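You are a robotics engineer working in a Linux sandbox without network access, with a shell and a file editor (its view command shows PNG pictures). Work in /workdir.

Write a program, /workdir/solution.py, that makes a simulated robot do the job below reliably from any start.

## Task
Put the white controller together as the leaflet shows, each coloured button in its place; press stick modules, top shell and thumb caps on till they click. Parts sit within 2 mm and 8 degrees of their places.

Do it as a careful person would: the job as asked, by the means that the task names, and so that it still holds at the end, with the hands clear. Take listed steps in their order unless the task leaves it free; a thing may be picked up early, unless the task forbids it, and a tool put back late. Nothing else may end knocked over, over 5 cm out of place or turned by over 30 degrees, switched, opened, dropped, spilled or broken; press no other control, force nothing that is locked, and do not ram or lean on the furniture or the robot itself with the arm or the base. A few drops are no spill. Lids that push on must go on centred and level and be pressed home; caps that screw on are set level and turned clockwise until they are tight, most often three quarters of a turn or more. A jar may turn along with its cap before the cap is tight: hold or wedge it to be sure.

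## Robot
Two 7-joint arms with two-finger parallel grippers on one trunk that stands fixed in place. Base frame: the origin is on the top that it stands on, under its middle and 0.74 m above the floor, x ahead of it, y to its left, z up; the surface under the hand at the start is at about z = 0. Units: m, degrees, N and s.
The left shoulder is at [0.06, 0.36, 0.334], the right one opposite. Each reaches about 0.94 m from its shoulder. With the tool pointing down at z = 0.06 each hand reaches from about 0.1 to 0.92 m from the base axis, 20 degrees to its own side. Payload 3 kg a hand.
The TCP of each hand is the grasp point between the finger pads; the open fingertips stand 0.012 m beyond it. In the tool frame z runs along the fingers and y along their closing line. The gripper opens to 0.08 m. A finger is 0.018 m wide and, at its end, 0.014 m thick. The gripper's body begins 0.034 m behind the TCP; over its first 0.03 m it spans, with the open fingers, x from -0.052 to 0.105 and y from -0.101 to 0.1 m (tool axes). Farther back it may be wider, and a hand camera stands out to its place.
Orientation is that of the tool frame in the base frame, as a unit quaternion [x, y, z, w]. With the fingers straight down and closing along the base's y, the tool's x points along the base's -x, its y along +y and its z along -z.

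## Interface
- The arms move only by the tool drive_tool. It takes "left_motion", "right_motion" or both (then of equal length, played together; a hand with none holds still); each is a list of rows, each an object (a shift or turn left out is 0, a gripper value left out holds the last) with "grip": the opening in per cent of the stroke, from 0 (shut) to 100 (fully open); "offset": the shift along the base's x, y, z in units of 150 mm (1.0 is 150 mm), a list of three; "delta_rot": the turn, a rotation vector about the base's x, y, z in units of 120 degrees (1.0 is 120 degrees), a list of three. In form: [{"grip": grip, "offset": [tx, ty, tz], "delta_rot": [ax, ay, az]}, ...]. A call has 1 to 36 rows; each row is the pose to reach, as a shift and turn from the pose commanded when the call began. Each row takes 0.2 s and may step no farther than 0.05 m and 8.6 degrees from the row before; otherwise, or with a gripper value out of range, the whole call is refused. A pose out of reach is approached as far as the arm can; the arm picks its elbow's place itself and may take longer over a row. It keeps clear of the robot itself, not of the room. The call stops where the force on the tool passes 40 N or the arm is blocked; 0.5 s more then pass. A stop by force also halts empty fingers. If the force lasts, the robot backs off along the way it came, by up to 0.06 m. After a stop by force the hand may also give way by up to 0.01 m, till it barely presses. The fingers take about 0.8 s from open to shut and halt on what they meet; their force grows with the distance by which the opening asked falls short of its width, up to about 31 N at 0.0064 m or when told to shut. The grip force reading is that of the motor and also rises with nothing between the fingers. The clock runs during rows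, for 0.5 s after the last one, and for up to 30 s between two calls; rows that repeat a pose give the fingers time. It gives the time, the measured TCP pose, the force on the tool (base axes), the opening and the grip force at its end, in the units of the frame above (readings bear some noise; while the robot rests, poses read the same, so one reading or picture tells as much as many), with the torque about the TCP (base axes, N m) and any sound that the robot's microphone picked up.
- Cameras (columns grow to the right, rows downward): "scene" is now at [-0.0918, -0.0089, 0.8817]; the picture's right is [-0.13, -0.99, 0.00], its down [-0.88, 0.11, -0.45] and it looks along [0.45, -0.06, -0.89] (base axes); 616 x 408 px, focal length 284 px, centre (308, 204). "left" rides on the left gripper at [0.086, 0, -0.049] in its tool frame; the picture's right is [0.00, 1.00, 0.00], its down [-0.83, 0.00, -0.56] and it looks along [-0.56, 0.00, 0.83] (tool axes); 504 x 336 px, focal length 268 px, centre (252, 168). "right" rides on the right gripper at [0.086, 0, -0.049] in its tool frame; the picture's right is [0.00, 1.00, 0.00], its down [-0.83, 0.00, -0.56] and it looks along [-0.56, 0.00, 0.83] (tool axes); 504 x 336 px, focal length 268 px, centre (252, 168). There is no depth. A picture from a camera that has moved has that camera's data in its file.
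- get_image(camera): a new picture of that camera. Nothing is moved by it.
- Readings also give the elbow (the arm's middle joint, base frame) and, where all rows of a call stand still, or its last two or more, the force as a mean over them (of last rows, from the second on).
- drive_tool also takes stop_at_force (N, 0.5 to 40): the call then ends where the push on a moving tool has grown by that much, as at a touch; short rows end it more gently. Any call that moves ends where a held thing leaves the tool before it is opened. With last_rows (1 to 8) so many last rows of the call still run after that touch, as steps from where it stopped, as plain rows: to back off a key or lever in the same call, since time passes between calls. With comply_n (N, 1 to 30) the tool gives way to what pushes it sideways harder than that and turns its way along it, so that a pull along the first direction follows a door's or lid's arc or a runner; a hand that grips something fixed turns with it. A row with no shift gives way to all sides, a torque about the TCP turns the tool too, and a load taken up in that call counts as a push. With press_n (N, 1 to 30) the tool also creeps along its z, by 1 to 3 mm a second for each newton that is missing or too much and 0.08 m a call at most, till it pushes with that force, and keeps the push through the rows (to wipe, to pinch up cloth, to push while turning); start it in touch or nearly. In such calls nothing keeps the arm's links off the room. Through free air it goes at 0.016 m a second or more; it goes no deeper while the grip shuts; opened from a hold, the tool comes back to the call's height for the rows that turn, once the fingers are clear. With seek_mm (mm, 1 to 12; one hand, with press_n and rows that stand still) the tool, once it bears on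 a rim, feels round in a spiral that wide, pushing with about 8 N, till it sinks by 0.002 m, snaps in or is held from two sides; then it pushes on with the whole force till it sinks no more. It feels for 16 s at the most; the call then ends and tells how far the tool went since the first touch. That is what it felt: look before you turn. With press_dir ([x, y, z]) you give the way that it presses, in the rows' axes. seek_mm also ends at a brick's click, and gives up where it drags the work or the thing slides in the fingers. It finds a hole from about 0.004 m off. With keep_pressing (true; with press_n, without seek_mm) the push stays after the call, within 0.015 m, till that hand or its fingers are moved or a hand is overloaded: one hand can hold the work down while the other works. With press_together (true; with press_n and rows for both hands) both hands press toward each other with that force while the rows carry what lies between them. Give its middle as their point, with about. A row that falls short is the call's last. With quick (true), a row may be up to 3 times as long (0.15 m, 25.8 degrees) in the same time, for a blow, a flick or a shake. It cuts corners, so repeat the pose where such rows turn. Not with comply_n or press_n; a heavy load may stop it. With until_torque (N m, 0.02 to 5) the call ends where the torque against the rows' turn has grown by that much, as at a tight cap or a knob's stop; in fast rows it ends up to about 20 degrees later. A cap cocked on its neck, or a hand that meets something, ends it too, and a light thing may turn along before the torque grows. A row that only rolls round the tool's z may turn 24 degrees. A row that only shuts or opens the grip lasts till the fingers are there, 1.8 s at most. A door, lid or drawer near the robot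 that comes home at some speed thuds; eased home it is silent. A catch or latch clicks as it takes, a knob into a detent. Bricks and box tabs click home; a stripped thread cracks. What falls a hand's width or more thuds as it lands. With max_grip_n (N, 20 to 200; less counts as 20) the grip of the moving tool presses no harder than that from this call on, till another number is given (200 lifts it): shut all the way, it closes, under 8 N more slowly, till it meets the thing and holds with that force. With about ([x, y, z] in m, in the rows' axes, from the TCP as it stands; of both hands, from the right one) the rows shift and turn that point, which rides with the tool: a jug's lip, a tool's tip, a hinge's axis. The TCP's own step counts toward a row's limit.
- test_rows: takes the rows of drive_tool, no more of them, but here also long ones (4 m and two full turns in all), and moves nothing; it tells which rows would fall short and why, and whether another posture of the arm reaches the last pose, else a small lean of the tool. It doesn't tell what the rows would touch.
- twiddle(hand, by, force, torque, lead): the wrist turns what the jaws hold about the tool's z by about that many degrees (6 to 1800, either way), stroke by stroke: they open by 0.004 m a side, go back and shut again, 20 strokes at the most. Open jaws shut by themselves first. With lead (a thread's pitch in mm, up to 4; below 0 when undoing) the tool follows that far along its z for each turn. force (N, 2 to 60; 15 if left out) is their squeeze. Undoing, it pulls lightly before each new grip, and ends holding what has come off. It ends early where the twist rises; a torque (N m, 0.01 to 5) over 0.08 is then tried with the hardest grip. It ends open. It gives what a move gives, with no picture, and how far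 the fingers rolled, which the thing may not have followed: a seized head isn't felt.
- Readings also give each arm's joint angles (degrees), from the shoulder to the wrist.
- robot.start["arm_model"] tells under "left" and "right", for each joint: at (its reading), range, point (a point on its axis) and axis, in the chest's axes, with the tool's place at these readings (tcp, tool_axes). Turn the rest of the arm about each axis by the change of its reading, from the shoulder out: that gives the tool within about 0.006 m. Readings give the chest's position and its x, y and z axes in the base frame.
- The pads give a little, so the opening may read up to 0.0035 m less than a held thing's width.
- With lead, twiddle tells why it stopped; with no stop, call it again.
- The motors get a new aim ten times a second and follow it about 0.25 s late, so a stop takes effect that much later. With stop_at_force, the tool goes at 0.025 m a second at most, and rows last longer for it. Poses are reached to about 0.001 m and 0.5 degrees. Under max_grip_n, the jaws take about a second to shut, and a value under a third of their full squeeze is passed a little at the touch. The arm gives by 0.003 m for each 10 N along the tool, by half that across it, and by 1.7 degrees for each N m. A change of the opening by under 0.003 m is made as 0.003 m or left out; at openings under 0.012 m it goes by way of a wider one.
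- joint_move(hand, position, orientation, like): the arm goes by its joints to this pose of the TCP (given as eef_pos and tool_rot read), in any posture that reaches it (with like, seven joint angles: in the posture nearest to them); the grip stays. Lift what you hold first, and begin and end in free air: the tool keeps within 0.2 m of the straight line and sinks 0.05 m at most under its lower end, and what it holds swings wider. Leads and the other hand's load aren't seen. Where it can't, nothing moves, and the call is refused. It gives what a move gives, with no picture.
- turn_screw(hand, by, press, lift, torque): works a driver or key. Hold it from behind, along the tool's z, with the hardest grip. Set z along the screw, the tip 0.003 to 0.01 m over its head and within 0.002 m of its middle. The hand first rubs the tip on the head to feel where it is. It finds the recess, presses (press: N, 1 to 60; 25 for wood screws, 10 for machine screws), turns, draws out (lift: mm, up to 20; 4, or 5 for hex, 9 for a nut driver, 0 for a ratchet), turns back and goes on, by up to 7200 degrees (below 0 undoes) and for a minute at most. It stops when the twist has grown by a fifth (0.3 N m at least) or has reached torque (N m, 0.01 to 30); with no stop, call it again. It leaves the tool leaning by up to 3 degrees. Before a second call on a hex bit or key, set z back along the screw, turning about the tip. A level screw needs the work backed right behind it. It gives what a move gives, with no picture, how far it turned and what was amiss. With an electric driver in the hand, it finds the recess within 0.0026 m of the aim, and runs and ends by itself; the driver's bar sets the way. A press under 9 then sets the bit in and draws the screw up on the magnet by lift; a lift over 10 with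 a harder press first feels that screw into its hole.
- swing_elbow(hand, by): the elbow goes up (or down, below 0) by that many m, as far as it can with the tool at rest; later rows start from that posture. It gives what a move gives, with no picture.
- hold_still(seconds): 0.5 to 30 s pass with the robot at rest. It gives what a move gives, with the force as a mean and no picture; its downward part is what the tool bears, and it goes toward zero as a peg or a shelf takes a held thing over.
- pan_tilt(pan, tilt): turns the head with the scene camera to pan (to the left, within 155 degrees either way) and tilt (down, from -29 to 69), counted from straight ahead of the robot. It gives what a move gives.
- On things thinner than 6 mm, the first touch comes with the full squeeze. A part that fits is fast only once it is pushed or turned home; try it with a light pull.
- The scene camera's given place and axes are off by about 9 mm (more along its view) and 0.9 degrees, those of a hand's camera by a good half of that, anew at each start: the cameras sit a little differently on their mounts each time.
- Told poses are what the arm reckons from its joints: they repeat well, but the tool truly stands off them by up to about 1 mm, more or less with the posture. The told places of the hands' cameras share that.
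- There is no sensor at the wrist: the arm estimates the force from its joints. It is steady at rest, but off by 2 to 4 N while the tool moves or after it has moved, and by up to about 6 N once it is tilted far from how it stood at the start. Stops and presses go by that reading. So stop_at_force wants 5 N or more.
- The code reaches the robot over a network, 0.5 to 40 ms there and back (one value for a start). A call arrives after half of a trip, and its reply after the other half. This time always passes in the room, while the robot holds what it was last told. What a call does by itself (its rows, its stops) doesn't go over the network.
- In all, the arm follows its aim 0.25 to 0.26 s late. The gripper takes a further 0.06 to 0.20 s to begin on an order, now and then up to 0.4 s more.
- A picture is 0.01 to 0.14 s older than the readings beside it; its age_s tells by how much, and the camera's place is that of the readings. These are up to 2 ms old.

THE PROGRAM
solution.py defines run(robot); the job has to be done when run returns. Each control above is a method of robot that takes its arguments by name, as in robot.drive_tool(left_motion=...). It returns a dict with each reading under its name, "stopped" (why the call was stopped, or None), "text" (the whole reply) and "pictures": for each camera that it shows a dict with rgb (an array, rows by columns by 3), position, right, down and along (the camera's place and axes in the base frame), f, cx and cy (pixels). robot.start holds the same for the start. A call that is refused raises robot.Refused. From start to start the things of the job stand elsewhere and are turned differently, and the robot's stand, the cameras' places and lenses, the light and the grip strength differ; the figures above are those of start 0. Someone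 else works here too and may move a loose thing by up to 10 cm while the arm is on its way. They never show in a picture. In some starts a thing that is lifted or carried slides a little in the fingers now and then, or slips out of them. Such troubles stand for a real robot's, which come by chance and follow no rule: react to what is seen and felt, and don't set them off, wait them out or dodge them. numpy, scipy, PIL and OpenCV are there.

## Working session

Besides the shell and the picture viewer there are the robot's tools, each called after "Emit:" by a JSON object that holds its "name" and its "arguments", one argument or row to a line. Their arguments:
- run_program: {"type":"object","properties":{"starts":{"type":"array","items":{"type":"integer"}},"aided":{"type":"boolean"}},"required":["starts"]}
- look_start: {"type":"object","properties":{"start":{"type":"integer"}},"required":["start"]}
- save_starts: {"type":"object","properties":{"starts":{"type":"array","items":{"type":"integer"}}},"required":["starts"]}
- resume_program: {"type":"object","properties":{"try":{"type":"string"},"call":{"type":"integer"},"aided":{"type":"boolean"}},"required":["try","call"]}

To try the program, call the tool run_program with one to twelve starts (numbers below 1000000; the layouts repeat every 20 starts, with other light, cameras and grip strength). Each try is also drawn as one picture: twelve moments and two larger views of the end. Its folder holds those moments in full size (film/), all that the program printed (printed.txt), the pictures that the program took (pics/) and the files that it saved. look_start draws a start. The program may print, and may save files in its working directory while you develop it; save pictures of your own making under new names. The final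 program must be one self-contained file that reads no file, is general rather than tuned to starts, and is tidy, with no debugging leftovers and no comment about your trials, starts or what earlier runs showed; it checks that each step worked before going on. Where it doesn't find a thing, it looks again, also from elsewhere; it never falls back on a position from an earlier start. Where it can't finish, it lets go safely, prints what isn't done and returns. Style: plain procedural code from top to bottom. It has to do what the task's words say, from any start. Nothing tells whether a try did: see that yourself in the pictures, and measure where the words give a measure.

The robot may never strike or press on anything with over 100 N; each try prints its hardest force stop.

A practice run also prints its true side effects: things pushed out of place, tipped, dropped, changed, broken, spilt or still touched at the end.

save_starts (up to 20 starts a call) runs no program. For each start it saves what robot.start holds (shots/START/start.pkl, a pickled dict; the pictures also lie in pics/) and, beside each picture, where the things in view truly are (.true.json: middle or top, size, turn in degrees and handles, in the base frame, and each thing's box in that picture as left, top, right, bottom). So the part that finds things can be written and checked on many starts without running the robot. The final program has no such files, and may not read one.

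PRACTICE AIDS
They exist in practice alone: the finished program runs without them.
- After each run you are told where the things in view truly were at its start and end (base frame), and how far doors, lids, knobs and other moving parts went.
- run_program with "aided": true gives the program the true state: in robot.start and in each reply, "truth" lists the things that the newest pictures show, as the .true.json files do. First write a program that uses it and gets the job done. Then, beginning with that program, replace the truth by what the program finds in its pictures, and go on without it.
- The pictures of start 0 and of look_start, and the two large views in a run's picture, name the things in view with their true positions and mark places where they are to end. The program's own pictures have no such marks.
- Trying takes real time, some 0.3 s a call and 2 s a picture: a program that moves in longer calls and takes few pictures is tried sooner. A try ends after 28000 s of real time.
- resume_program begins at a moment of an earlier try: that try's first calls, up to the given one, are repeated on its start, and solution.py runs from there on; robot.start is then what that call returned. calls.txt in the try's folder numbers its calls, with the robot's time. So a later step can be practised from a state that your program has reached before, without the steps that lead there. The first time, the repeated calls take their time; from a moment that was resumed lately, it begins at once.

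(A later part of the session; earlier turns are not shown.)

```bash
cd /workdir/src; cat c_fit.py d_arm.py
```

```text
# ---------------------------------------------------------------- fitting shapes to pictures

def project(view, points):
    """Pixels of points given in the camera's frame."""
    return points[..., :2] / np.maximum(points[..., 2:], 1.0) * view.focal + view.centre


def camera_of(view):
    return view.told @ state.mount[view.camera]


def lookup(image, pixels, border=cv2.BORDER_REPLICATE):
    pixels = np.asarray(pixels, np.float32)
    if pixels.ndim == 2:
        return lookup(image, pixels[:, None], border)[:, 0]
    return cv2.remap(image, pixels, None, cv2.INTER_LINEAR, borderMode=border)


def hidden(shape, points, eye, reach=24.0):
    """Which of the points the shape hides from the eye; all in the shape's frame."""
    steps = np.r_[np.arange(0.8, 5, 0.6), np.arange(5, 24, 1.0), np.arange(24, reach, 1.8)]
    rays = points[:, None] + unit(eye - points)[:, None] * steps[:, None]
    cells = np.clip(np.round((rays - shape.corner) / VOXEL).astype(int), 0, np.array(shape.grid.shape[::-1]) - 1)
    return shape.grid[cells[..., 2], cells[..., 1], cells[..., 0]].any(1)


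def visible_edges(shape, to_camera, view, blockers=(), count=2000):
    """Indices, pixels and picture normals of the edge samples in sight; blockers are (shape, pose in the camera)."""
    eye = inv(to_camera)[:3, 3]
    rays = eye - shape.points
    first, second = (shape.first * rays).sum(1) > 0, (shape.second * rays).sum(1) > 0
    index = np.flatnonzero((first != second) | (shape.sharp & first))
    index = index[::len(index) // (2 * count) + 1]
    index = index[~hidden(shape, shape.points[index], eye)]
    for other, pose in blockers:
        index = index[~hidden(other, apply(inv(pose) @ to_camera, shape.points[index]), inv(pose)[:3, 3], 130.0)]
    if not len(index):
        return index, np.zeros((0, 2)), np.zeros((0, 2))
    points = apply(to_camera, shape.points[index])
    pixels = project(view, points)
    along = project(view, points + 0.5 * shape.tangents[index] @ to_camera[:3, :3].T) - pixels
    keep = (lookup(view.free, pixels, cv2.BORDER_CONSTANT) > 0.99) & (points[:, 2] > 20)
    keep &= norm(along, axis=1) > 0.15 * view.focal / points[:, 2]
    return index[keep], pixels[keep], unit(along[keep])[:, ::-1] * [1, -1]


def find_edges(view, pixels, normals, reach):
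    """For each pixel, how far along its normal the likeliest edge lies, and how clear it is (0 to 1)."""
    steps = np.arange(-reach - 1, reach + 1.01, 0.5)
    spots = pixels[:, None] + normals[:, None] * steps[:, None]
    along = normals[:, None, ::-1] * [1, -1]
    profile = sum(lookup(view.tones, spots + shift * along) for shift in (-1, 0, 1)) / 3
    slope = norm(profile[:, 2:] - profile[:, :-2], axis=2)
    before, here, after = slope[:, :-2], slope[:, 1:-1], slope[:, 2:]
    steps = steps[2:-2]
    clear = here ** 2 / (here ** 2 + view.noise ** 2) * ((here >= before) & (here > after))
    best = np.argmax(clear * np.sqrt(here) * np.exp(-(steps / reach) ** 2 * 1.5), 1)
    pick = np.arange(len(pixels)), best
    fraction = (before[pick] - after[pick]) / np.minimum(before[pick] - 2 * here[pick] + after[pick], -1e-6) / 4
    return steps[best] + np.clip(fraction, -0.25, 0.25), clear[pick]


def fit_edges(shape, views, placed, spread, reaches=(5, 3, 2, 2, 1.5), blockers=None, start=None):
    """The parameters that lay the shape's edges on those in the views, and the share of edges matched.
    placed(parameters, view) is the shape's pose in that camera; spread is how far each parameter is likely to go."""
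    spread = np.asarray(spread, float)
    values = np.zeros(len(spread)) if start is None else np.array(start, float)
    loose = np.flatnonzero(spread > 0)
    for reach in reaches:
        slopes, offsets, clears = [], [], []
        for view in views:
            pose = placed(values, view)
            index, pixels, normals = visible_edges(shape, pose, view, blockers(view) if blockers else ())
            if len(index) < 5:
                continue
            offset, clear = find_edges(view, pixels, normals, reach)
            moved = [project(view, apply(placed(values + 0.01 * np.eye(len(spread))[k], view), shape.points[index]))
                     for k in loose]
            slopes.append(np.stack([((m - pixels) * normals).sum(1) / 0.01 for m in moved], 1))
            offsets.append(offset)
            clears.append(clear)
        if not slopes:
            return values, 0.0
        slopes, offsets, clears = np.vstack(slopes), np.concatenate(offsets), np.concatenate(clears)
        step = np.zeros(len(loose))
        for scale in (1.0, 0.6, 0.4, 0.3):
            weights = clears / (1 + ((offsets - slopes @ step) / (scale * reach)) ** 2) ** 2
            normal = slopes.T @ (slopes * weights[:, None]) + np.diag(spread[loose] ** -2)
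            step = np.linalg.solve(normal, slopes.T @ (weights * offsets) - values[loose] / spread[loose] ** 2)
        values[loose] += step
    return values, float(np.mean(clears ** 3 * np.exp(-((offsets - slopes @ step) / 0.9) ** 2)))


def fit_pose(shape, views, pose, spread, reaches=(5, 3, 2, 2, 1.5), others=()):
    """The pose refined within the spread (three shifts, three turns, base axes), and the share of edges matched.
    The other things may hide parts of it."""
    def placed(values, view):
        return inv(camera_of(view)) @ nudged(pose, values, shape.middle)

    def blockers(view):
        return [(other.kind.shape, inv(camera_of(view)) @ (view.told @ other.held if other is state.load else other.pose))
                for other in others]

    values, match = fit_edges(shape, views, placed, spread, reaches, blockers)
    return nudged(pose, values, shape.middle), match


def edge_field(view, blur):
    """The picture's edges as doubled-angle unit vectors, blurred by so many pixels."""
    if blur not in view.fields:
        gy, gx = np.gradient(view.tones, axis=(0, 1))
        power = (gx ** 2 + gy ** 2).sum(2)
        around = cv2.GaussianBlur(power, (0, 0), 2.0)
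        weight = view.free / (0.5 * power + 0.5 * around + view.noise ** 2)
        field = np.dstack([(gx ** 2 - gy ** 2).sum(2) * weight, (2 * gx * gy).sum(2) * weight])
        view.fields[blur] = cv2.GaussianBlur(field, (0, 0), blur)
    return view.fields[blur]


def scan(shape, views, poses, radius, step=1.0, count=120):
    """Slide each pose over the table within the radius; gives (score, pose) of each one's best place, best first."""
    line = np.arange(-int(radius / step), int(radius / step) + 1) * step
    shifts = np.array([(x, y) for x in line for y in line if np.hypot(x, y) <= radius], np.float32)
    found = []
    for pose in poses:
        scores = np.zeros(len(shifts))
        for view in views:
            to_camera = inv(camera_of(view))
            index, pixels, normals = visible_edges(shape, to_camera @ pose, view, count=count)
            if len(index) < 5:
                continue
            points = apply(to_camera @ pose, shape.points[index]).astype(np.float32)
            moved = project(view, points + (shifts @ to_camera[:3, :2].T.astype(np.float32))[:, None])
            blur = max(0.5, round(step * view.focal / points[:, 2].mean()) * 0.5)
            doubled = np.c_[normals[:, 0] ** 2 - normals[:, 1] ** 2, 2 * normals[:, 0] * normals[:, 1]]
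            seen = lookup(edge_field(view, blur), moved, cv2.BORDER_CONSTANT)
            scores += seen.reshape(len(shifts), -1) @ doubled.ravel().astype(np.float32) / len(index) / len(views)
        found.append((scores.max(), flat(*shifts[scores.argmax()]) @ pose))
    return sorted(found, key=lambda item: -item[0])


def fit_mount(hand, shape, views, pose):
    """Find how the hand's camera sits from views of one part; gives the part's pose and the share of edges matched."""
    def placed(values, view):
        return inv(view.told @ CAMERA @ frame(values[6:9], values[9:])) @ nudged(pose, values, shape.middle)

    def misses(values):
        offsets = [project(view, apply(placed(values, view), marks)) - seen for view, seen in zip(views, targets)]
        return np.r_[np.ravel(offsets), values / spread]

    marks, values = shape.points[::60], np.zeros(12)
    spread = np.array([8, 8, 6, 0.2, 0.2, 3, 4, 4, 6, 0.7, 0.7, 0.7])
    state.mount[hand] = CAMERA
    for radius, heights in ((18, (-9, -6, -3, 0, 3, 6, 9)), (4, (-2, 0, 2))):
        guess, targets = nudged(pose, values, shape.middle), []
        for view in views:
            tries = [nudged(guess, [0, 0, z, 0, 0, yaw], shape.middle) for z in heights for yaw in (-1.5, 0, 1.5)]
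            single = fit_pose(shape, [view], scan(shape, [view], tries, radius)[0][1], [2, 2, 2, 0.2, 0.2, 1], (3, 2, 1.5))[0]
            targets.append(project(view, apply(inv(camera_of(view)) @ single, marks)))
        start = least_squares(misses, values, loss='cauchy').x
        values, match = fit_edges(shape, views, placed, spread, (3, 2, 2, 1.5), start=start)
        state.mount[hand] = CAMERA @ frame(values[6:9], values[9:])
    return nudged(pose, values, shape.middle), match
# ---------------------------------------------------------------- moving the arms

def tool_at(position, yaw, lean=0.0):
    """A tool pose with the fingers down. At yaw 0 the camera is on the robot's side; lean raises the camera."""
    return frame(position, (0, 0, yaw)) @ frame(rotvec=(0, lean, 0)) @ DOWN


def tool_pose(hand):
    pose = frame(1000 * np.array(state.reading[hand + '_eef_pos']))
    pose[:3, :3] = Rotation.from_quat(state.reading[hand + '_tool_rot']).as_matrix()
    return pose


def shoulder(hand):
    return np.array([60.0, 360.0 * SIDE[hand], 334.0])


def easy_yaw(hand, position):
    """The yaw at which the wrist is in the middle of its range."""
    return heading(position - shoulder(hand)) - 45 * SIDE[hand]


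def joints_for(hand, tool):
    """The wrist's place and the angles of joints 1 and 4 to 7 at this pose, with the elbow up."""
    angles = np.radians(np.arange(-209, 120, 3.0))[:, None]
    axis = tool[:3, 2]
    outward = -np.cos(angles) * tool[:3, 0] - SIDE[hand] * np.sin(angles) * tool[:3, 1]
    wrist = tool[:3, 3] - 207 * axis - 88 * outward
    span = wrist - shoulder(hand)
    length, radial = norm(span, axis=1), unit(span * [1, 1, 0])
    at_wrist = np.arccos(np.clip((392.8 ** 2 + length ** 2 - 326.6 ** 2) / (2 * 392.8 * length), -1, 1))
    slope = (np.arccos(span[:, 2] / length) + at_wrist + np.radians(12.1))[:, None]
    forearm = np.sin(slope) * radial + np.cos(slope) * [0, 0, 1]
    hinge = np.cross(outward, axis)
    twist = np.degrees(np.arccos(np.clip((hinge * np.cross([0, 0, 1], radial)).sum(1), -1, 1)))
    k = np.argmin(600 * abs((hinge * forearm).sum(1)) + twist)
    bend = 206.8 - np.degrees(np.arccos(np.clip((392.8 ** 2 + 326.6 ** 2 - length[k] ** 2) / (2 * 392.8 * 326.6), -1, 1)))
    fold = np.degrees(np.arctan2(forearm[k] @ outward[k], forearm[k] @ axis))
    return wrist[k], np.array([heading(span[k]), bend, twist[k], fold, np.degrees(angles[k, 0])])


def tool_numbers(hand, pose):
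    """Position, lean (as a rotation vector, after the yaw) and yaw, the yaw counted the way the wrist can turn."""
    axis = np.cross([0, 0, -1.0], pose[:3, 2])
    lean = unit(axis) * np.degrees(np.arctan2(norm(axis), -pose[2, 2]))
    middle = easy_yaw(hand, pose[:3, 3])
    yaw = middle + wrap(yaw_of(frame(rotvec=-lean) @ pose @ DOWN) - middle)
    return np.r_[pose[:3, 3], apply(flat(0, 0, 0, -yaw), lean), yaw]


def way_between(hand, start, goal, step=45.0):
    first = tool_numbers(hand, start)
    change = tool_numbers(hand, goal) - first
    rows = int(np.ceil(max(norm(change[:3]) / step, norm(change[3:]) / 7.5, 0.1)))
    stations = first + np.outer(np.arange(1, rows + 1) / rows, change)
    return [flat(*numbers[:3], numbers[6]) @ frame(rotvec=numbers[3:6]) @ DOWN for numbers in stations]


def rows_for(hand, poses, grip=None):
    aim = state.aim[hand]
    rows = [{'offset': list((pose[:3, 3] - aim[:3, 3]) / 150), 'delta_rot': list(rotvec_of(pose @ inv(aim)) / 120)}
            for pose in poses]
    return [dict(row, grip=float(np.clip(grip / 0.8, 0, 100))) for row in rows] if grip is not None else rows


def drive(hand, poses, grip=None, **options):
    """Play the poses, with the jaws going to grip (mm). True if the tool got to the last one."""
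    for start in range(0, len(poses), 22):
        part = poses[start:start + 22]
        state.reading = state.robot.drive_tool(**{hand + '_motion': rows_for(hand, part, grip)}, **options)
        state.aim[hand] = part[-1]
        state.clicks += 'snap' in (state.reading.get('heard') or '')
        say(hand, 'drive %s' % (options or ''), part[-1])  #dev
        miss = inv(part[-1]) @ tool_pose(hand)
        if state.reading['stopped'] or norm(miss[:3, 3]) > 5 or norm(rotvec_of(miss)) > 3:
            state.aim[hand] = tool_pose(hand)
            return False
    return True


def move(hand, *goals, grip=None, step=45.0, rest=0, **options):
    poses = [state.aim[hand]]
    for goal in goals:
        poses += way_between(hand, poses[-1], goal, step)
    return drive(hand, poses[1:] + poses[-1:] * rest, grip, **options)


def shift(hand, x=0.0, y=0.0, z=0.0, **options):
    return move(hand, frame((x, y, z)) @ state.aim[hand], **options)


def opening(hand):
    return 1000 * state.reading[hand + '_finger_gap']


def hand_blocks(gap):
    """The hand as blocks (least corner, most corner) in the tool's frame; the first six are the fingers."""
    half = gap / 2
    finger = [((-9, half, -7), (9, half + 14, 12)), ((-10, half + 4, -18), (10, half + 21, -7)),
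              ((-10.5, half + 4, -45), (10.5, half + 27, -18))]
    body = [((-22, -101, -110), (22, 101, -34)), ((-52, -18, -80), (-22, 18, -44)), ((-55, -55, -260), (55, 55, -110)),
            ((22, -16, -85), (78, 16, -36)), ((78, -22, -95), (105, 22, -55))]
    return np.array(finger + [((x0, -y1, z0), (x1, -y0, z1)) for (x0, y0, z0), (x1, y1, z1) in finger] + body)


def corners_of(blocks):
    return blocks[..., list(product((0, 1), repeat=3)), [0, 1, 2]].reshape(-1, 3)


def make_view(picture, camera):
    """A picture made ready for fitting. A hand camera's place is reckoned from the tool's reading."""
    told = frame(1000 * np.array(picture['position']))
    told[:3, :3] = Rotation.from_matrix(np.array([picture['right'], picture['down'], picture['along']]).T).as_matrix()
    tones = cv2.GaussianBlur(np.sqrt(picture['rgb'].astype(np.float32) + 4), (0, 0), 0.7)
    grain = np.median(norm(tones[1:-1, 2:] - tones[1:-1, :-2], axis=2)) / 2
    view = Record(camera=camera, told=told, focal=picture['f'], rgb=picture['rgb'], tones=tones, fields={},
                           centre=np.array([picture['cx'], picture['cy']]) - 0.5, noise=2.5 * grain + 0.03)
    covered = np.pad(np.zeros(np.subtract(tones.shape[:2], 2), np.uint8), 1, constant_values=1)
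    if camera in SIDE:
        view.told = told @ inv(CAMERA)
        view.told[:3, 3] = tool_pose(camera)[:3, 3]
        for block in hand_blocks(opening(camera))[:6]:
            pixels = project(view, apply(inv(state.mount[camera]), corners_of(block)))
            cv2.fillConvexPoly(covered, cv2.convexHull(pixels.round().astype(np.int32)), 1)
    view.free = 1.0 - cv2.dilate(covered, np.ones((5, 5), np.uint8)).astype(np.float32)
    return view


def photo(camera):
    return make_view(state.robot.get_image(camera=camera)['pictures'][camera], camera)


def viewing_pose(target, yaw, lean, distance, lowest=50.0):
    """The tool pose whose camera has the target in the middle of its picture."""
    pose = tool_at((0, 0, 0), yaw, lean)
    sight, lens = (pose @ CAMERA)[:3, 2:].T
    position = np.asarray(target, float) - lens - sight * distance
    return frame(position + sight * max(lowest - position[2], 0) / sight[2]) @ pose
```

```bash
cd /workdir/src; cat e_see.py f_plan.py
```

```text
# ---------------------------------------------------------------- finding things

def floor_at(points):
    """The height of the tray or the table under each point."""
    local = apply(inv(state.base), points) - TRAY_MIDDLE
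    return state.base[2, 3] - TRAY_SIZE[2] * (np.abs(local[..., :2]) > TRAY_SIZE[:2] / 2).any(-1)


def pixels_of(view, points):
    return project(view, apply(inv(camera_of(view)), points))


def colours_of(view, points, blur=0.7):
    """Log lightness, log red to green and log blue to green at the points, against the tray's; and which are in sight."""
    if ('colour', blur) not in view.fields:
        logs = np.log(cv2.GaussianBlur(view.rgb.astype(np.float32), (0, 0), blur) + 6)
        view.fields['colour', blur] = logs @ np.float32([[1 / 3, 1, 0], [1 / 3, -1, -1], [1 / 3, 0, 1]])
    pixels = pixels_of(view, points)
    seen = lookup(view.free, pixels, cv2.BORDER_CONSTANT) > 0.99
    return lookup(view.fields['colour', blur], pixels) - state.white[view.camera], seen


def balance_white(views):
    points = apply(state.base, [(u, v, 0) for u in range(-250, 251, 10) for v in range(-110, 121, 10)])
    samples = [colours[seen] for colours, seen in (colours_of(view, points) for view in views)]
    state.white[views[0].camera] = state.white[views[0].camera] + np.median(np.vstack(samples), 0)


def likeness(kind, colours):
    misses = [norm((colours - colour) / ([0.4, 0.06, 0.06] + norm(colour[1:]) * np.array([0, 0.17, 0.17])), axis=-1)
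              for colour in kind.colours]
    return 1 / (1 + 0.25 * np.min(misses, 0) ** 2) ** 2


def colour_match(kind, views, pose):
    samples = np.vstack([colours[seen] for colours, seen in (colours_of(view, apply(pose, kind.shape.inside)) for view in views)])
    return likeness(kind, samples.mean(0)) if len(samples) > 20 else 0.0


def behind_leaflet(view, points):
    """Which of the points show against the leaflet or are hidden by it."""
    if state.leaflet is None:
        return np.zeros(points.shape[:-1], bool)
    eye, local = apply(inv(state.leaflet), camera_of(view)[:3, 3]), apply(inv(state.leaflet), points)
    share = eye[2] / np.maximum(eye[2] - local[..., 2], 1e-6)
    crossing = eye + (local - eye) * share[..., None]
    return (abs(crossing[..., 0]) < LEAFLET_SIZE[0] / 2) & (crossing[..., 1] > 8) & (crossing[..., 1] < LEAFLET_SIZE[1])


def table_cells():
    """Points a little above the floor, 2 mm apart, in rows along the tray."""
    u, v = np.meshgrid(np.arange(-480, 560, 2.0), np.arange(-260, 320, 2.0))
    points = apply(state.base, np.dstack([u, v, 0 * u]))
    points[..., 2] = floor_at(points) + 9
    return points


def contrast_map(views, window, kind=None):
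    """How much each cell stands out from the floor around it (in the kind's colour, if one is given)."""
    points = table_cells()
    total, weight = 0, 1e-3
    for view in views:
        colours, seen = colours_of(view, points, 1.0)
        seen &= ~behind_leaflet(view, points)
        coded = np.full(colours.shape, 128, np.uint8)
        for cells in (seen & (points[..., 2] == level) for level in np.unique(points[seen, 2])):
            coded[cells] = np.clip((colours[cells] - np.median(colours[cells], 0)) * 80 + 128.5, 0, 255)
        contrast = norm((coded - cv2.medianBlur(coded, window // 4 * 2 + 1).astype(float)) / 80 * [1, 3, 3], axis=2)
        share = seen * unit(camera_of(view)[:3, 3] - points)[..., 2] ** 4
        total = total + share * contrast ** 2 / (contrast ** 2 + 0.25 ** 2) * (likeness(kind, colours) if kind else 1)
        weight = weight + share
    lines = [cv2.morphologyEx(total / weight, cv2.MORPH_OPEN, np.ones(size)) for size in ((1, window // 2), (window // 2, 1))]
    return total / weight - np.maximum(*lines)


def likely_spots(kind, views, contrast, known):
    """The places where a blob of this kind's size and colour stands out, best first, away from the known things."""
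    points, contrast = table_cells(), contrast.copy()
    for thing in known:
        cells = np.zeros(contrast.shape, np.uint8)
        for cell in (apply(thing.pose, thing.kind.shape.sparse) - points[0, 0]) @ state.base[:3, :2] / 2:
            cv2.circle(cells, cell.round().astype(int).tolist(), 5 if thing.kind.name == 'lower shell' else 2, 1, -1)
        contrast[ndimage.binary_fill_holes(cells)] = 0
    scale = 1 + np.sqrt(kind.shape.size[0] * kind.shape.size[1]) / 6
    blobs = cv2.GaussianBlur(contrast, (0, 0), scale) - cv2.GaussianBlur(contrast, (0, 0), 2 * scale)
    peaks = (blobs == ndimage.maximum_filter(blobs, int(2 * scale))) & (blobs > 0.025)
    ranks = [blob * colour_match(kind, views, frame(spot - kind.shape.middle)) for spot, blob in zip(points[peaks], blobs[peaks])]
    return [points[peaks][k] for k in np.argsort(ranks)[::-1] if ranks[k] > 0.004]


def resting_poses(kind, spot):
    """The ways in which such a part can rest at the spot: on the tray, on the table or across the tray's edge."""
    shape, step = kind.shape, min(20, 340 / kind.shape.size.max())
    around = spot + np.c_[circle(shape.radius + 6), np.zeros(40)]
    floors = floor_at(around)
    turns = [(flat(0, 0, 0, yaw) @ frame(rotvec=(0, tilt, 0)) @ flat(0, 0, 0, roll), floor)
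             for tilt in kind.tilts for yaw in np.arange(0, 360 if tilt % 180 else kind.period, step)
             for roll in range(0, kind.period if tilt % 180 else 1, 90) for floor in np.unique(floors)]
    if np.ptp(floors) and kind.name not in ('lower shell', 'top shell'):
        uphill = unit((around - spot).T @ (floors - floors.mean()))
        turns += [(frame(rotvec=np.cross(uphill, [0, 0, angle])) @ turn, floor) for turn, floor in turns
                  if floor == floors.min() and tilt_of(turn) < 1 for angle in np.array([200, 400, 600]) / shape.size[:2].min()
                  if angle < 40]
    return [flat(*spot[:2], floor) @ frame(-apply(turn, shape.middle) * [1, 1, 0] - [0, 0, apply(turn, shape.sparse)[:, 2].min()]) @ turn
            for turn, floor in turns]


def match_at(kind, views, spot, radius, step=1.5, hints=()):
    """The best fit of such a part near the spot, as a thing with a score from 0 to 1."""
    views = [view for view in views if colours_of(view, spot[None])[1][0]]
    found, tried = [Record(kind=kind, pose=flat(*spot), score=0.0)], []
    for _, pose in scan(kind.shape, views, [*hints, *resting_poses(kind, spot)], radius, step) if views else ():
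        if len(tried) < 5 and all(pose[:3, 2] @ other[:3, 2] < 0.95 or abs(pose[2, 3] - other[2, 3]) > 4 for other in tried):
            tried.append(pose)
            tilt = 0.3 if tilt_of(pose) % 180 < 1 else 4
            pose, match = fit_pose(kind.shape, views, pose, [3, 3, 0.3 + tilt / 4, tilt, tilt, 5], (3, 2, 1.5))
            floor = floor_at(apply(pose, kind.shape.middle))
            if tilt_of(pose) < 5 and abs(pose[2, 3] - floor) < 2:
                pose = flat(*pose[:2, 3], floor, yaw_of(pose))
            score = match * colour_match(kind, views, pose) ** 0.5 * (0.85 if tilt_of(pose) > 135 else 1)
            found.append(Record(kind=kind, pose=pose, score=score))
    state.tries = found  #dev
    return max(found, key=lambda thing: thing.score)


def middle_of(thing):
    return apply(thing.pose, thing.kind.shape.middle)


def find_leaflet(views):
    """The leaflet's pose: x along its foot, y up the sheet, z out of its face."""
    width, height = LEAFLET_SIZE
    panels = [(x, y, 100.8, 88) for x in (-151.2, -50.4, 50.4, 151.2) for y in (141, 228.5)]
    panels += [(x, 52, 201.6, 90) for x in (-100.8, 100.8)]
    sheet = build([(box(width, height, 0, height / 2), -1, 0)] + [(box(w, h, x, y), 0, 0.1) for x, y, w, h in panels], 6.0)
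    guess = state.base @ flat(0, 180, -TRAY_SIZE[2])
    tries = [guess @ flat(0, 0, 0, yaw) @ frame(rotvec=(62, 0, 0)) for yaw in range(-12, 13, 3)]
    return fit_pose(sheet, views, scan(sheet, views, tries, 120, 4, 300)[0][1], [5, 5, 0.3, 0.1, 0.3, 1])


def overlap(first, second):
    reach = sum(np.sort(thing.kind.shape.size)[1] for thing in (first, second)) / 2
    return norm((middle_of(first) - middle_of(second))[:2]) < 0.65 * reach


def find_parts(views, kinds, known):
    """The parts of these kinds (one entry for each part wanted) that the views show beside the known things."""
    candidates, contrast = [], contrast_map(views, 70)
    for kind in sorted({kind.name: kind for kind in kinds}.values(), key=lambda kind: -kind.shape.radius):
        large, sure = kind.shape.radius > 40, [thing for thing in candidates if thing.score > 0.5]
        for spot in likely_spots(kind, views, contrast_map(views, 400, kind) if large else contrast, known + sure)[:2 if large else 24]:
            thing = match_at(kind, views, spot, *((40, 3) if large else (min(5 + 0.9 * kind.shape.radius, 20), 1.5)))
            candidates.append(thing)
            if thing.score > 0.5 and not any(overlap(thing, other) for other in sure):
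                sure.append(thing)
            if sum(other.kind is kind for other in sure) >= kinds.count(kind):
                break
    found = []
    state.candidates = candidates  #dev
    for thing in sorted(candidates, key=lambda thing: -thing.score):
        wanted = sum(other.kind is thing.kind for other in found) < kinds.count(thing.kind)
        if wanted and thing.score > 0.25 and not any(overlap(thing, other) for other in known + found):
            found.append(thing)
    return found


def read_buttons(views):
    """The kinds of button that the leaflet's view from above shows left, top, right and bottom, or None."""
    kinds = [kind for name, kind in state.kinds.items() if name.endswith(' button')]
    hues = unit(np.array([kind.colours[0, 1:] for kind in kinds]))
    dots = np.array([(-8.6, 0, 0), (0, 8.6, 0), (8.6, 0, 0), (0, -8.6, 0)]) + (129.5, 64.5, 0)
    shifts = np.array([(x, y, 0) for x in range(-12, 13) for y in range(-12, 13)])
    readings = []
    for view in views:
        colours, seen = colours_of(view, apply(state.leaflet, shifts[:, None] + dots))
        for order in permutations(range(4)):
            alike = np.exp(8 * ((unit(colours[..., 1:]) * hues[list(order)]).sum(2) - 1))
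            strength = norm(colours[..., 1:], axis=2) * alike * seen
            readings.append(((strength.min(1) + strength.mean(1) / 2).max(), order))
    (best, order), *others = sorted(readings, reverse=True)
    log('dots', best, order, max(score for score, other in others if other != order))  #dev
    clear = best > 0.3 and all(score < 0.85 * best for score, other in others if other != order)
    return [kinds[k] for k in order] if clear else None
# ---------------------------------------------------------------- room for the hand

def obstacles(*ignored):
    """Points on everything that the hand must keep off, apart from the floor."""
    clouds = [apply(thing.pose, thing.kind.shape.sparse) for thing in state.things if thing not in (*ignored, state.load)]
    edge = np.array([(u, v, 0) for u in np.arange(-270, 271, 3) for v in (-130, 130)]
                    + [(u, v, 0) for v in np.arange(-130, 131, 3) for u in (-270, 270)]) + TRAY_MIDDLE
    pegs = [(*point, 7) for peg in ((-34.7, 34.6), (34.7, 34.6), (-76.2, 3), (76.2, 3), (0, -34.5)) for point in circle(4, *peg)[::4]]
    clouds += [apply(state.base, edge), apply(state.base, pegs)]
    clouds += [[(*point, z) for point in circle(85, *shoulder(hand)[:2]) for z in range(0, 400, 20)] for hand in SIDE]
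    if state.leaflet is not None:
        sheet = [(x, y, 3) for x in np.arange(-212, 213, 8) for y in np.arange(0, 310, 8)]
        sides = [(x, y, z) for x in (-212, 212) for y in np.arange(0, 310, 8) for z in range(-140, 0, 10)]
        clouds.append(apply(state.leaflet, sheet + sides))
    return np.vstack(clouds)


def blocks_with_load(gap):
    if state.load is None:
        return hand_blocks(gap)
    points = apply(state.load.held, state.load.kind.shape.sparse)
    return np.vstack([hand_blocks(gap), [(points.min(0), points.max(0))]])


def room(tool, blocks, cloud):
    """The least distance of the blocks from the cloud, up to 20 mm; heights, being better known, count threefold."""
    corners = apply(tool, corners_of(blocks))
    if (corners[:, 2] - floor_at(corners)).min() < 0.4 or abs(apply(inv(state.base), corners)[:, 0]).max() > 560:
        return -1.0
    local = apply(inv(tool), cloud)
    local = local[((local > blocks[:, 0].min(0) - 20) & (local < blocks[:, 1].max(0) + 20)).all(1)]
    outside = np.maximum(blocks[:, None, 0] - local, local - blocks[:, None, 1])
    distances = norm(np.maximum(outside, 0) * [1, 1, 3], axis=2) + np.minimum(outside.max(2), 0)
    return distances.min(initial=20.0)


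def strain(hand, tool):
    """A cost that grows as the arm nears the limits of its joints; infinite beyond them."""
    wrist, (swing, bend, twist, fold, roll) = joints_for(hand, tool)
    spare = np.array([25 - SIDE[hand] * swing, bend - 22, 2 * (171 - bend), 95 - twist, fold + 26,
                      158 - abs(roll + 45), (wrist[2] - 100) / 2, 480 - abs(apply(inv(state.base), wrist)[0])])
    return 6 * np.exp(-spare / 12).sum() if spare.min() > 0 else np.inf


def pose_cost(hand, tool, gap, cloud):
    cost = strain(hand, tool)
    if cost < np.inf:
        distance = room(tool, hand_blocks(gap), cloud)
        return cost + 10 / distance if distance > 0.4 else np.inf
    return cost


def change_cost(hand, tool):
    """A small cost for changing hands or turning the tool, and a large one for a pose that has failed before."""
    failed = sum(hand == other and norm((inv(pose) @ tool)[:3, 3]) < 15 and norm(rotvec_of(inv(pose) @ tool)) < 20
                 for other, pose in state.failed)
    return 8 * failed + (norm(rotvec_of(inv(state.aim[hand]) @ tool)) / 90 if hand == state.hand else 2.5)


def cheapest(options, finish, slack=1.0):
    """Of options (cost, ...), the plan with the least cost; finish(...) gives the further cost and the plan."""
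    least, best = np.inf, None
    for cost, *option in sorted(options, key=lambda option: option[0]):
        if cost + slack >= least:
            break
        further, plan = finish(*option)
        if cost + further < least:
            least, best = cost + further, plan
    return least, best


# ---------------------------------------------------------------- choosing grips

def seat_pose(seat):
    """Where the seat is; what carries it is taken to stand upright at its own seat's height."""
    if seat.parent is None:
        return state.base @ seat.pose
    carrier = seat.parent.filled.pose
    ideal = seat_pose(seat.parent)
    turn = wrap(yaw_of(carrier) - yaw_of(ideal), seat.parent.kind.period)
    return flat(*carrier[:2, 3], ideal[2, 3], yaw_of(ideal) + turn) @ seat.pose


def carrier_of(seat):
    """The part by which the seat's place is measured."""
    return seat.seen_by.filled if seat.seen_by else state.things[0]


def plan_insertion(thing, seat):
    """A grip from above with which the part can be both taken and put in its seat, or None."""
    kind, cloud = thing.kind, obstacles(thing)
    if tilt_of(thing.pose) > 7:
        return None
    level = flat(*thing.pose[:3, 3], yaw_of(thing.pose))
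    options = []
    for hand, tip, offset in product(SIDE, kind.tips, kind.offsets):
        holds = [(turn, width, flat(0, 0, 0, turn - 90) @ tool_at((offset, 0, tip + 12), 0)) for turn, width in kind.grips]
        placings = {turn: pose_cost(hand, seat_pose(seat) @ hold, width + 5, cloud) for turn, width, hold in holds}
        for turn, width, hold in holds:
            placing, other = min((cost + abs(wrap(other + yaw_of(seat_pose(seat)) - turn - yaw_of(level))) / 300, other)
                                 for other, cost in placings.items() if (other - turn) % kind.period == 0)
            cost = placing + change_cost(hand, level @ hold) + kind.tips.index(tip) + 0.4 * (offset != kind.offsets[0])
            plan = dict(hand=hand, thing=thing, width=width, tool=level @ hold, held=inv(hold), turn=flat(0, 0, 0, other - turn))
            options += [(cost + extra, Record(gap=width + play, **plan)) for play, extra in ((10, 0), (5, 1.5))]
    return cheapest(options, lambda plan: (pose_cost(plan.hand, plan.tool, plan.gap, cloud), plan))[1]


def righting(kind, held, lean):
    """The lean at which to put down a part so that it ends as upright as can be, how far it must then fall, and a cost."""
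    pitch = np.degrees(np.arctan2(*(DOWN @ held)[[0, 2], 2]))
    choices = []
    for tilt in {*kind.tilts, *(-tilt for tilt in kind.tilts)}:
        final = np.clip(wrap(tilt - pitch), *LEANS)
        rest = abs(wrap(pitch + final - tilt))
        if rest < (10 if kind.shape.size[0] < 10 else 22):
            tool = tool_at((0, 0, 0), 0, final)
            fall = max(0, apply(tool @ held, kind.shape.sparse)[:, 2].min() - apply(tool, corners_of(hand_blocks(0)))[:, 2].min() + 0.8)
            choices.append((abs(tilt) / 3 + (rest / 11) ** 2 + fall ** 2 / 4 + (final / 45) ** 2, final, fall))
    return min(choices, default=(np.inf, lean, 0.0))


def rough_holds(thing):
    """Grips for a part in any pose, the tool leaning or not: cost, tool pose, the part's pose in the tool, width."""
    kind = thing.kind
    half, low, high = kind.patch
    patch = np.array([(x, 0, z) for x in np.linspace(-half, half, 1 + min(int(half), 6)) for z in np.linspace(low, high, 12)])
    upright = tilt_of(thing.pose) < 7
    for turn, width in kind.grips[::2 if upright and len(kind.grips) > 4 else 1]:
        square = thing.pose @ flat(0, 0, 0, turn - 90)
        slope, yaw = np.degrees(np.arctan2(square[2, 1], norm(square[:2, 1]))), heading(square[:3, 1]) - 90
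        if abs(slope) > (8 if len(kind.grips) > 4 else 25):
            continue
        levelled = nudged(square, np.r_[0, 0, 0, apply(flat(0, 0, 0, yaw), (-slope, 0, 0))], patch.mean(0))
        centre, bottom = apply(levelled, patch.mean(0)), apply(thing.pose, kind.shape.sparse)[:, 2].min()
        for lean, along, lift in product((-32, -22, -11, 0, 13, 26, 39, 51), range(-14, 15, 2), (1.2, 3, 5.5, 8.8)):
            height = bottom + lift + 12 * np.cos(np.radians(lean)) + 9 * abs(np.sin(np.radians(lean)))
            tool = flat(*centre[:2], height, yaw) @ tool_at((along, 0, 0), 0, lean)
            x, _, z = apply(inv(tool) @ levelled, patch).T
            bite = np.mean((abs(x) < 8.3) & (z < 11.3) & (z > -7))
            if bite > 0.2:
                held = inv(tool) @ levelled @ flat(0, 0, 0, 90 - turn)
                yield 1.2 / bite + abs(slope) / 8 + (lean / 45) ** 2 + righting(kind, held, lean)[0], tool, held, width, lean


def free_spots(thing):
    """Places on the tray for putting a part down, with a cost for being crowded or far."""
    spots = apply(state.base, [(u, v, 0) for u in range(-240, 241, 20) for v in range(-100, 111, 20)])
    cloud = obstacles(thing)
    cloud = cloud[(cloud[:, 2] > state.base[2, 3] + 1) & (cloud[:, 2] < 80)]
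    free = cKDTree(cloud[:, :2]).query(spots[:, :2])[0] - thing.kind.shape.radius
    inside = (TRAY_SIZE[:2] / 2 - abs(apply(inv(state.base), spots) - TRAY_MIDDLE)[:, :2]).min(1) - thing.kind.shape.radius
    costs = 90 / np.clip(free, 1, 70) + norm(spots - middle_of(thing), axis=1) / 200
    return [(cost, spot) for cost, spot, ok in zip(costs, spots, (free > 14) & (inside > 8)) if ok]


def plan_put_down(hand, thing, held, gap, spots, cloud):
    """The cost and the tool pose for putting a held part down at a free place; if it is to lie, where it can be raised."""
    def finish(tool, spot):
        cost = pose_cost(hand, frame((0, 0, 0.5)) @ tool, gap, cloud) + avoided(hand, tool)
        if cost < np.inf and tilt_of(tool @ held) > 45:
            cost += min(pose_cost(other, tool_at(spot + (0, 0, 18), heading((tool @ held)[:3, 2]) + flip, lean), gap + 15, cloud)
                        for other in SIDE for flip, lean in zip((180, 0), LEANS))
        return cost, tool

    _, lean, fall = righting(thing.kind, held, 0)
    options = []
    for yaw in range(0, 360, 30):
        tool = tool_at((0, 0, 0), yaw, lean)
        points = apply(tool @ held, thing.kind.shape.sparse)
        foot = np.r_[points.mean(0)[:2], points[:, 2].min() - fall]
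        options += [(cost, frame(spot - foot) @ tool, spot) for cost, spot in spots]
    return cheapest(options, finish)


def avoided(hand, tool):
    return 8 * sum(hand == other and norm((inv(pose) @ tool)[:3, 3]) < 30 for other, pose in state.failed)


def plan_move(thing):
    """A grip with which the part can be taken and put down at a free place, upright if that can be done, or None."""
    cloud, spots, put_downs = obstacles(thing), free_spots(thing), {}

    def finish(plan, key):
        cost = pose_cost(plan.hand, plan.tool, plan.gap, cloud)
        if cost < np.inf and key not in put_downs:
            put_downs[key] = plan_put_down(plan.hand, thing, plan.held, plan.gap, spots, cloud)[0]
        return cost + put_downs.get(key, np.inf) - 4, plan

    options, arms = [], {}
    for cost, tool, held, width, lean in rough_holds(thing):
        for hand in SIDE if cost < np.inf else ():
            key = hand, lean, round(yaw_of(tool @ DOWN))
            if key not in arms:
                arms[key] = strain(hand, tool) < np.inf and change_cost(hand, tool) + 4
            options += [(cost + arms[key] + extra, Record(hand=hand, thing=thing, width=width, gap=width + play, tool=tool,
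                                                         held=held, turn=None), key)
                        for play, extra in ((10, 0), (5, 1.5)) if arms[key]]
    return cheapest(options, finish)[1]
```

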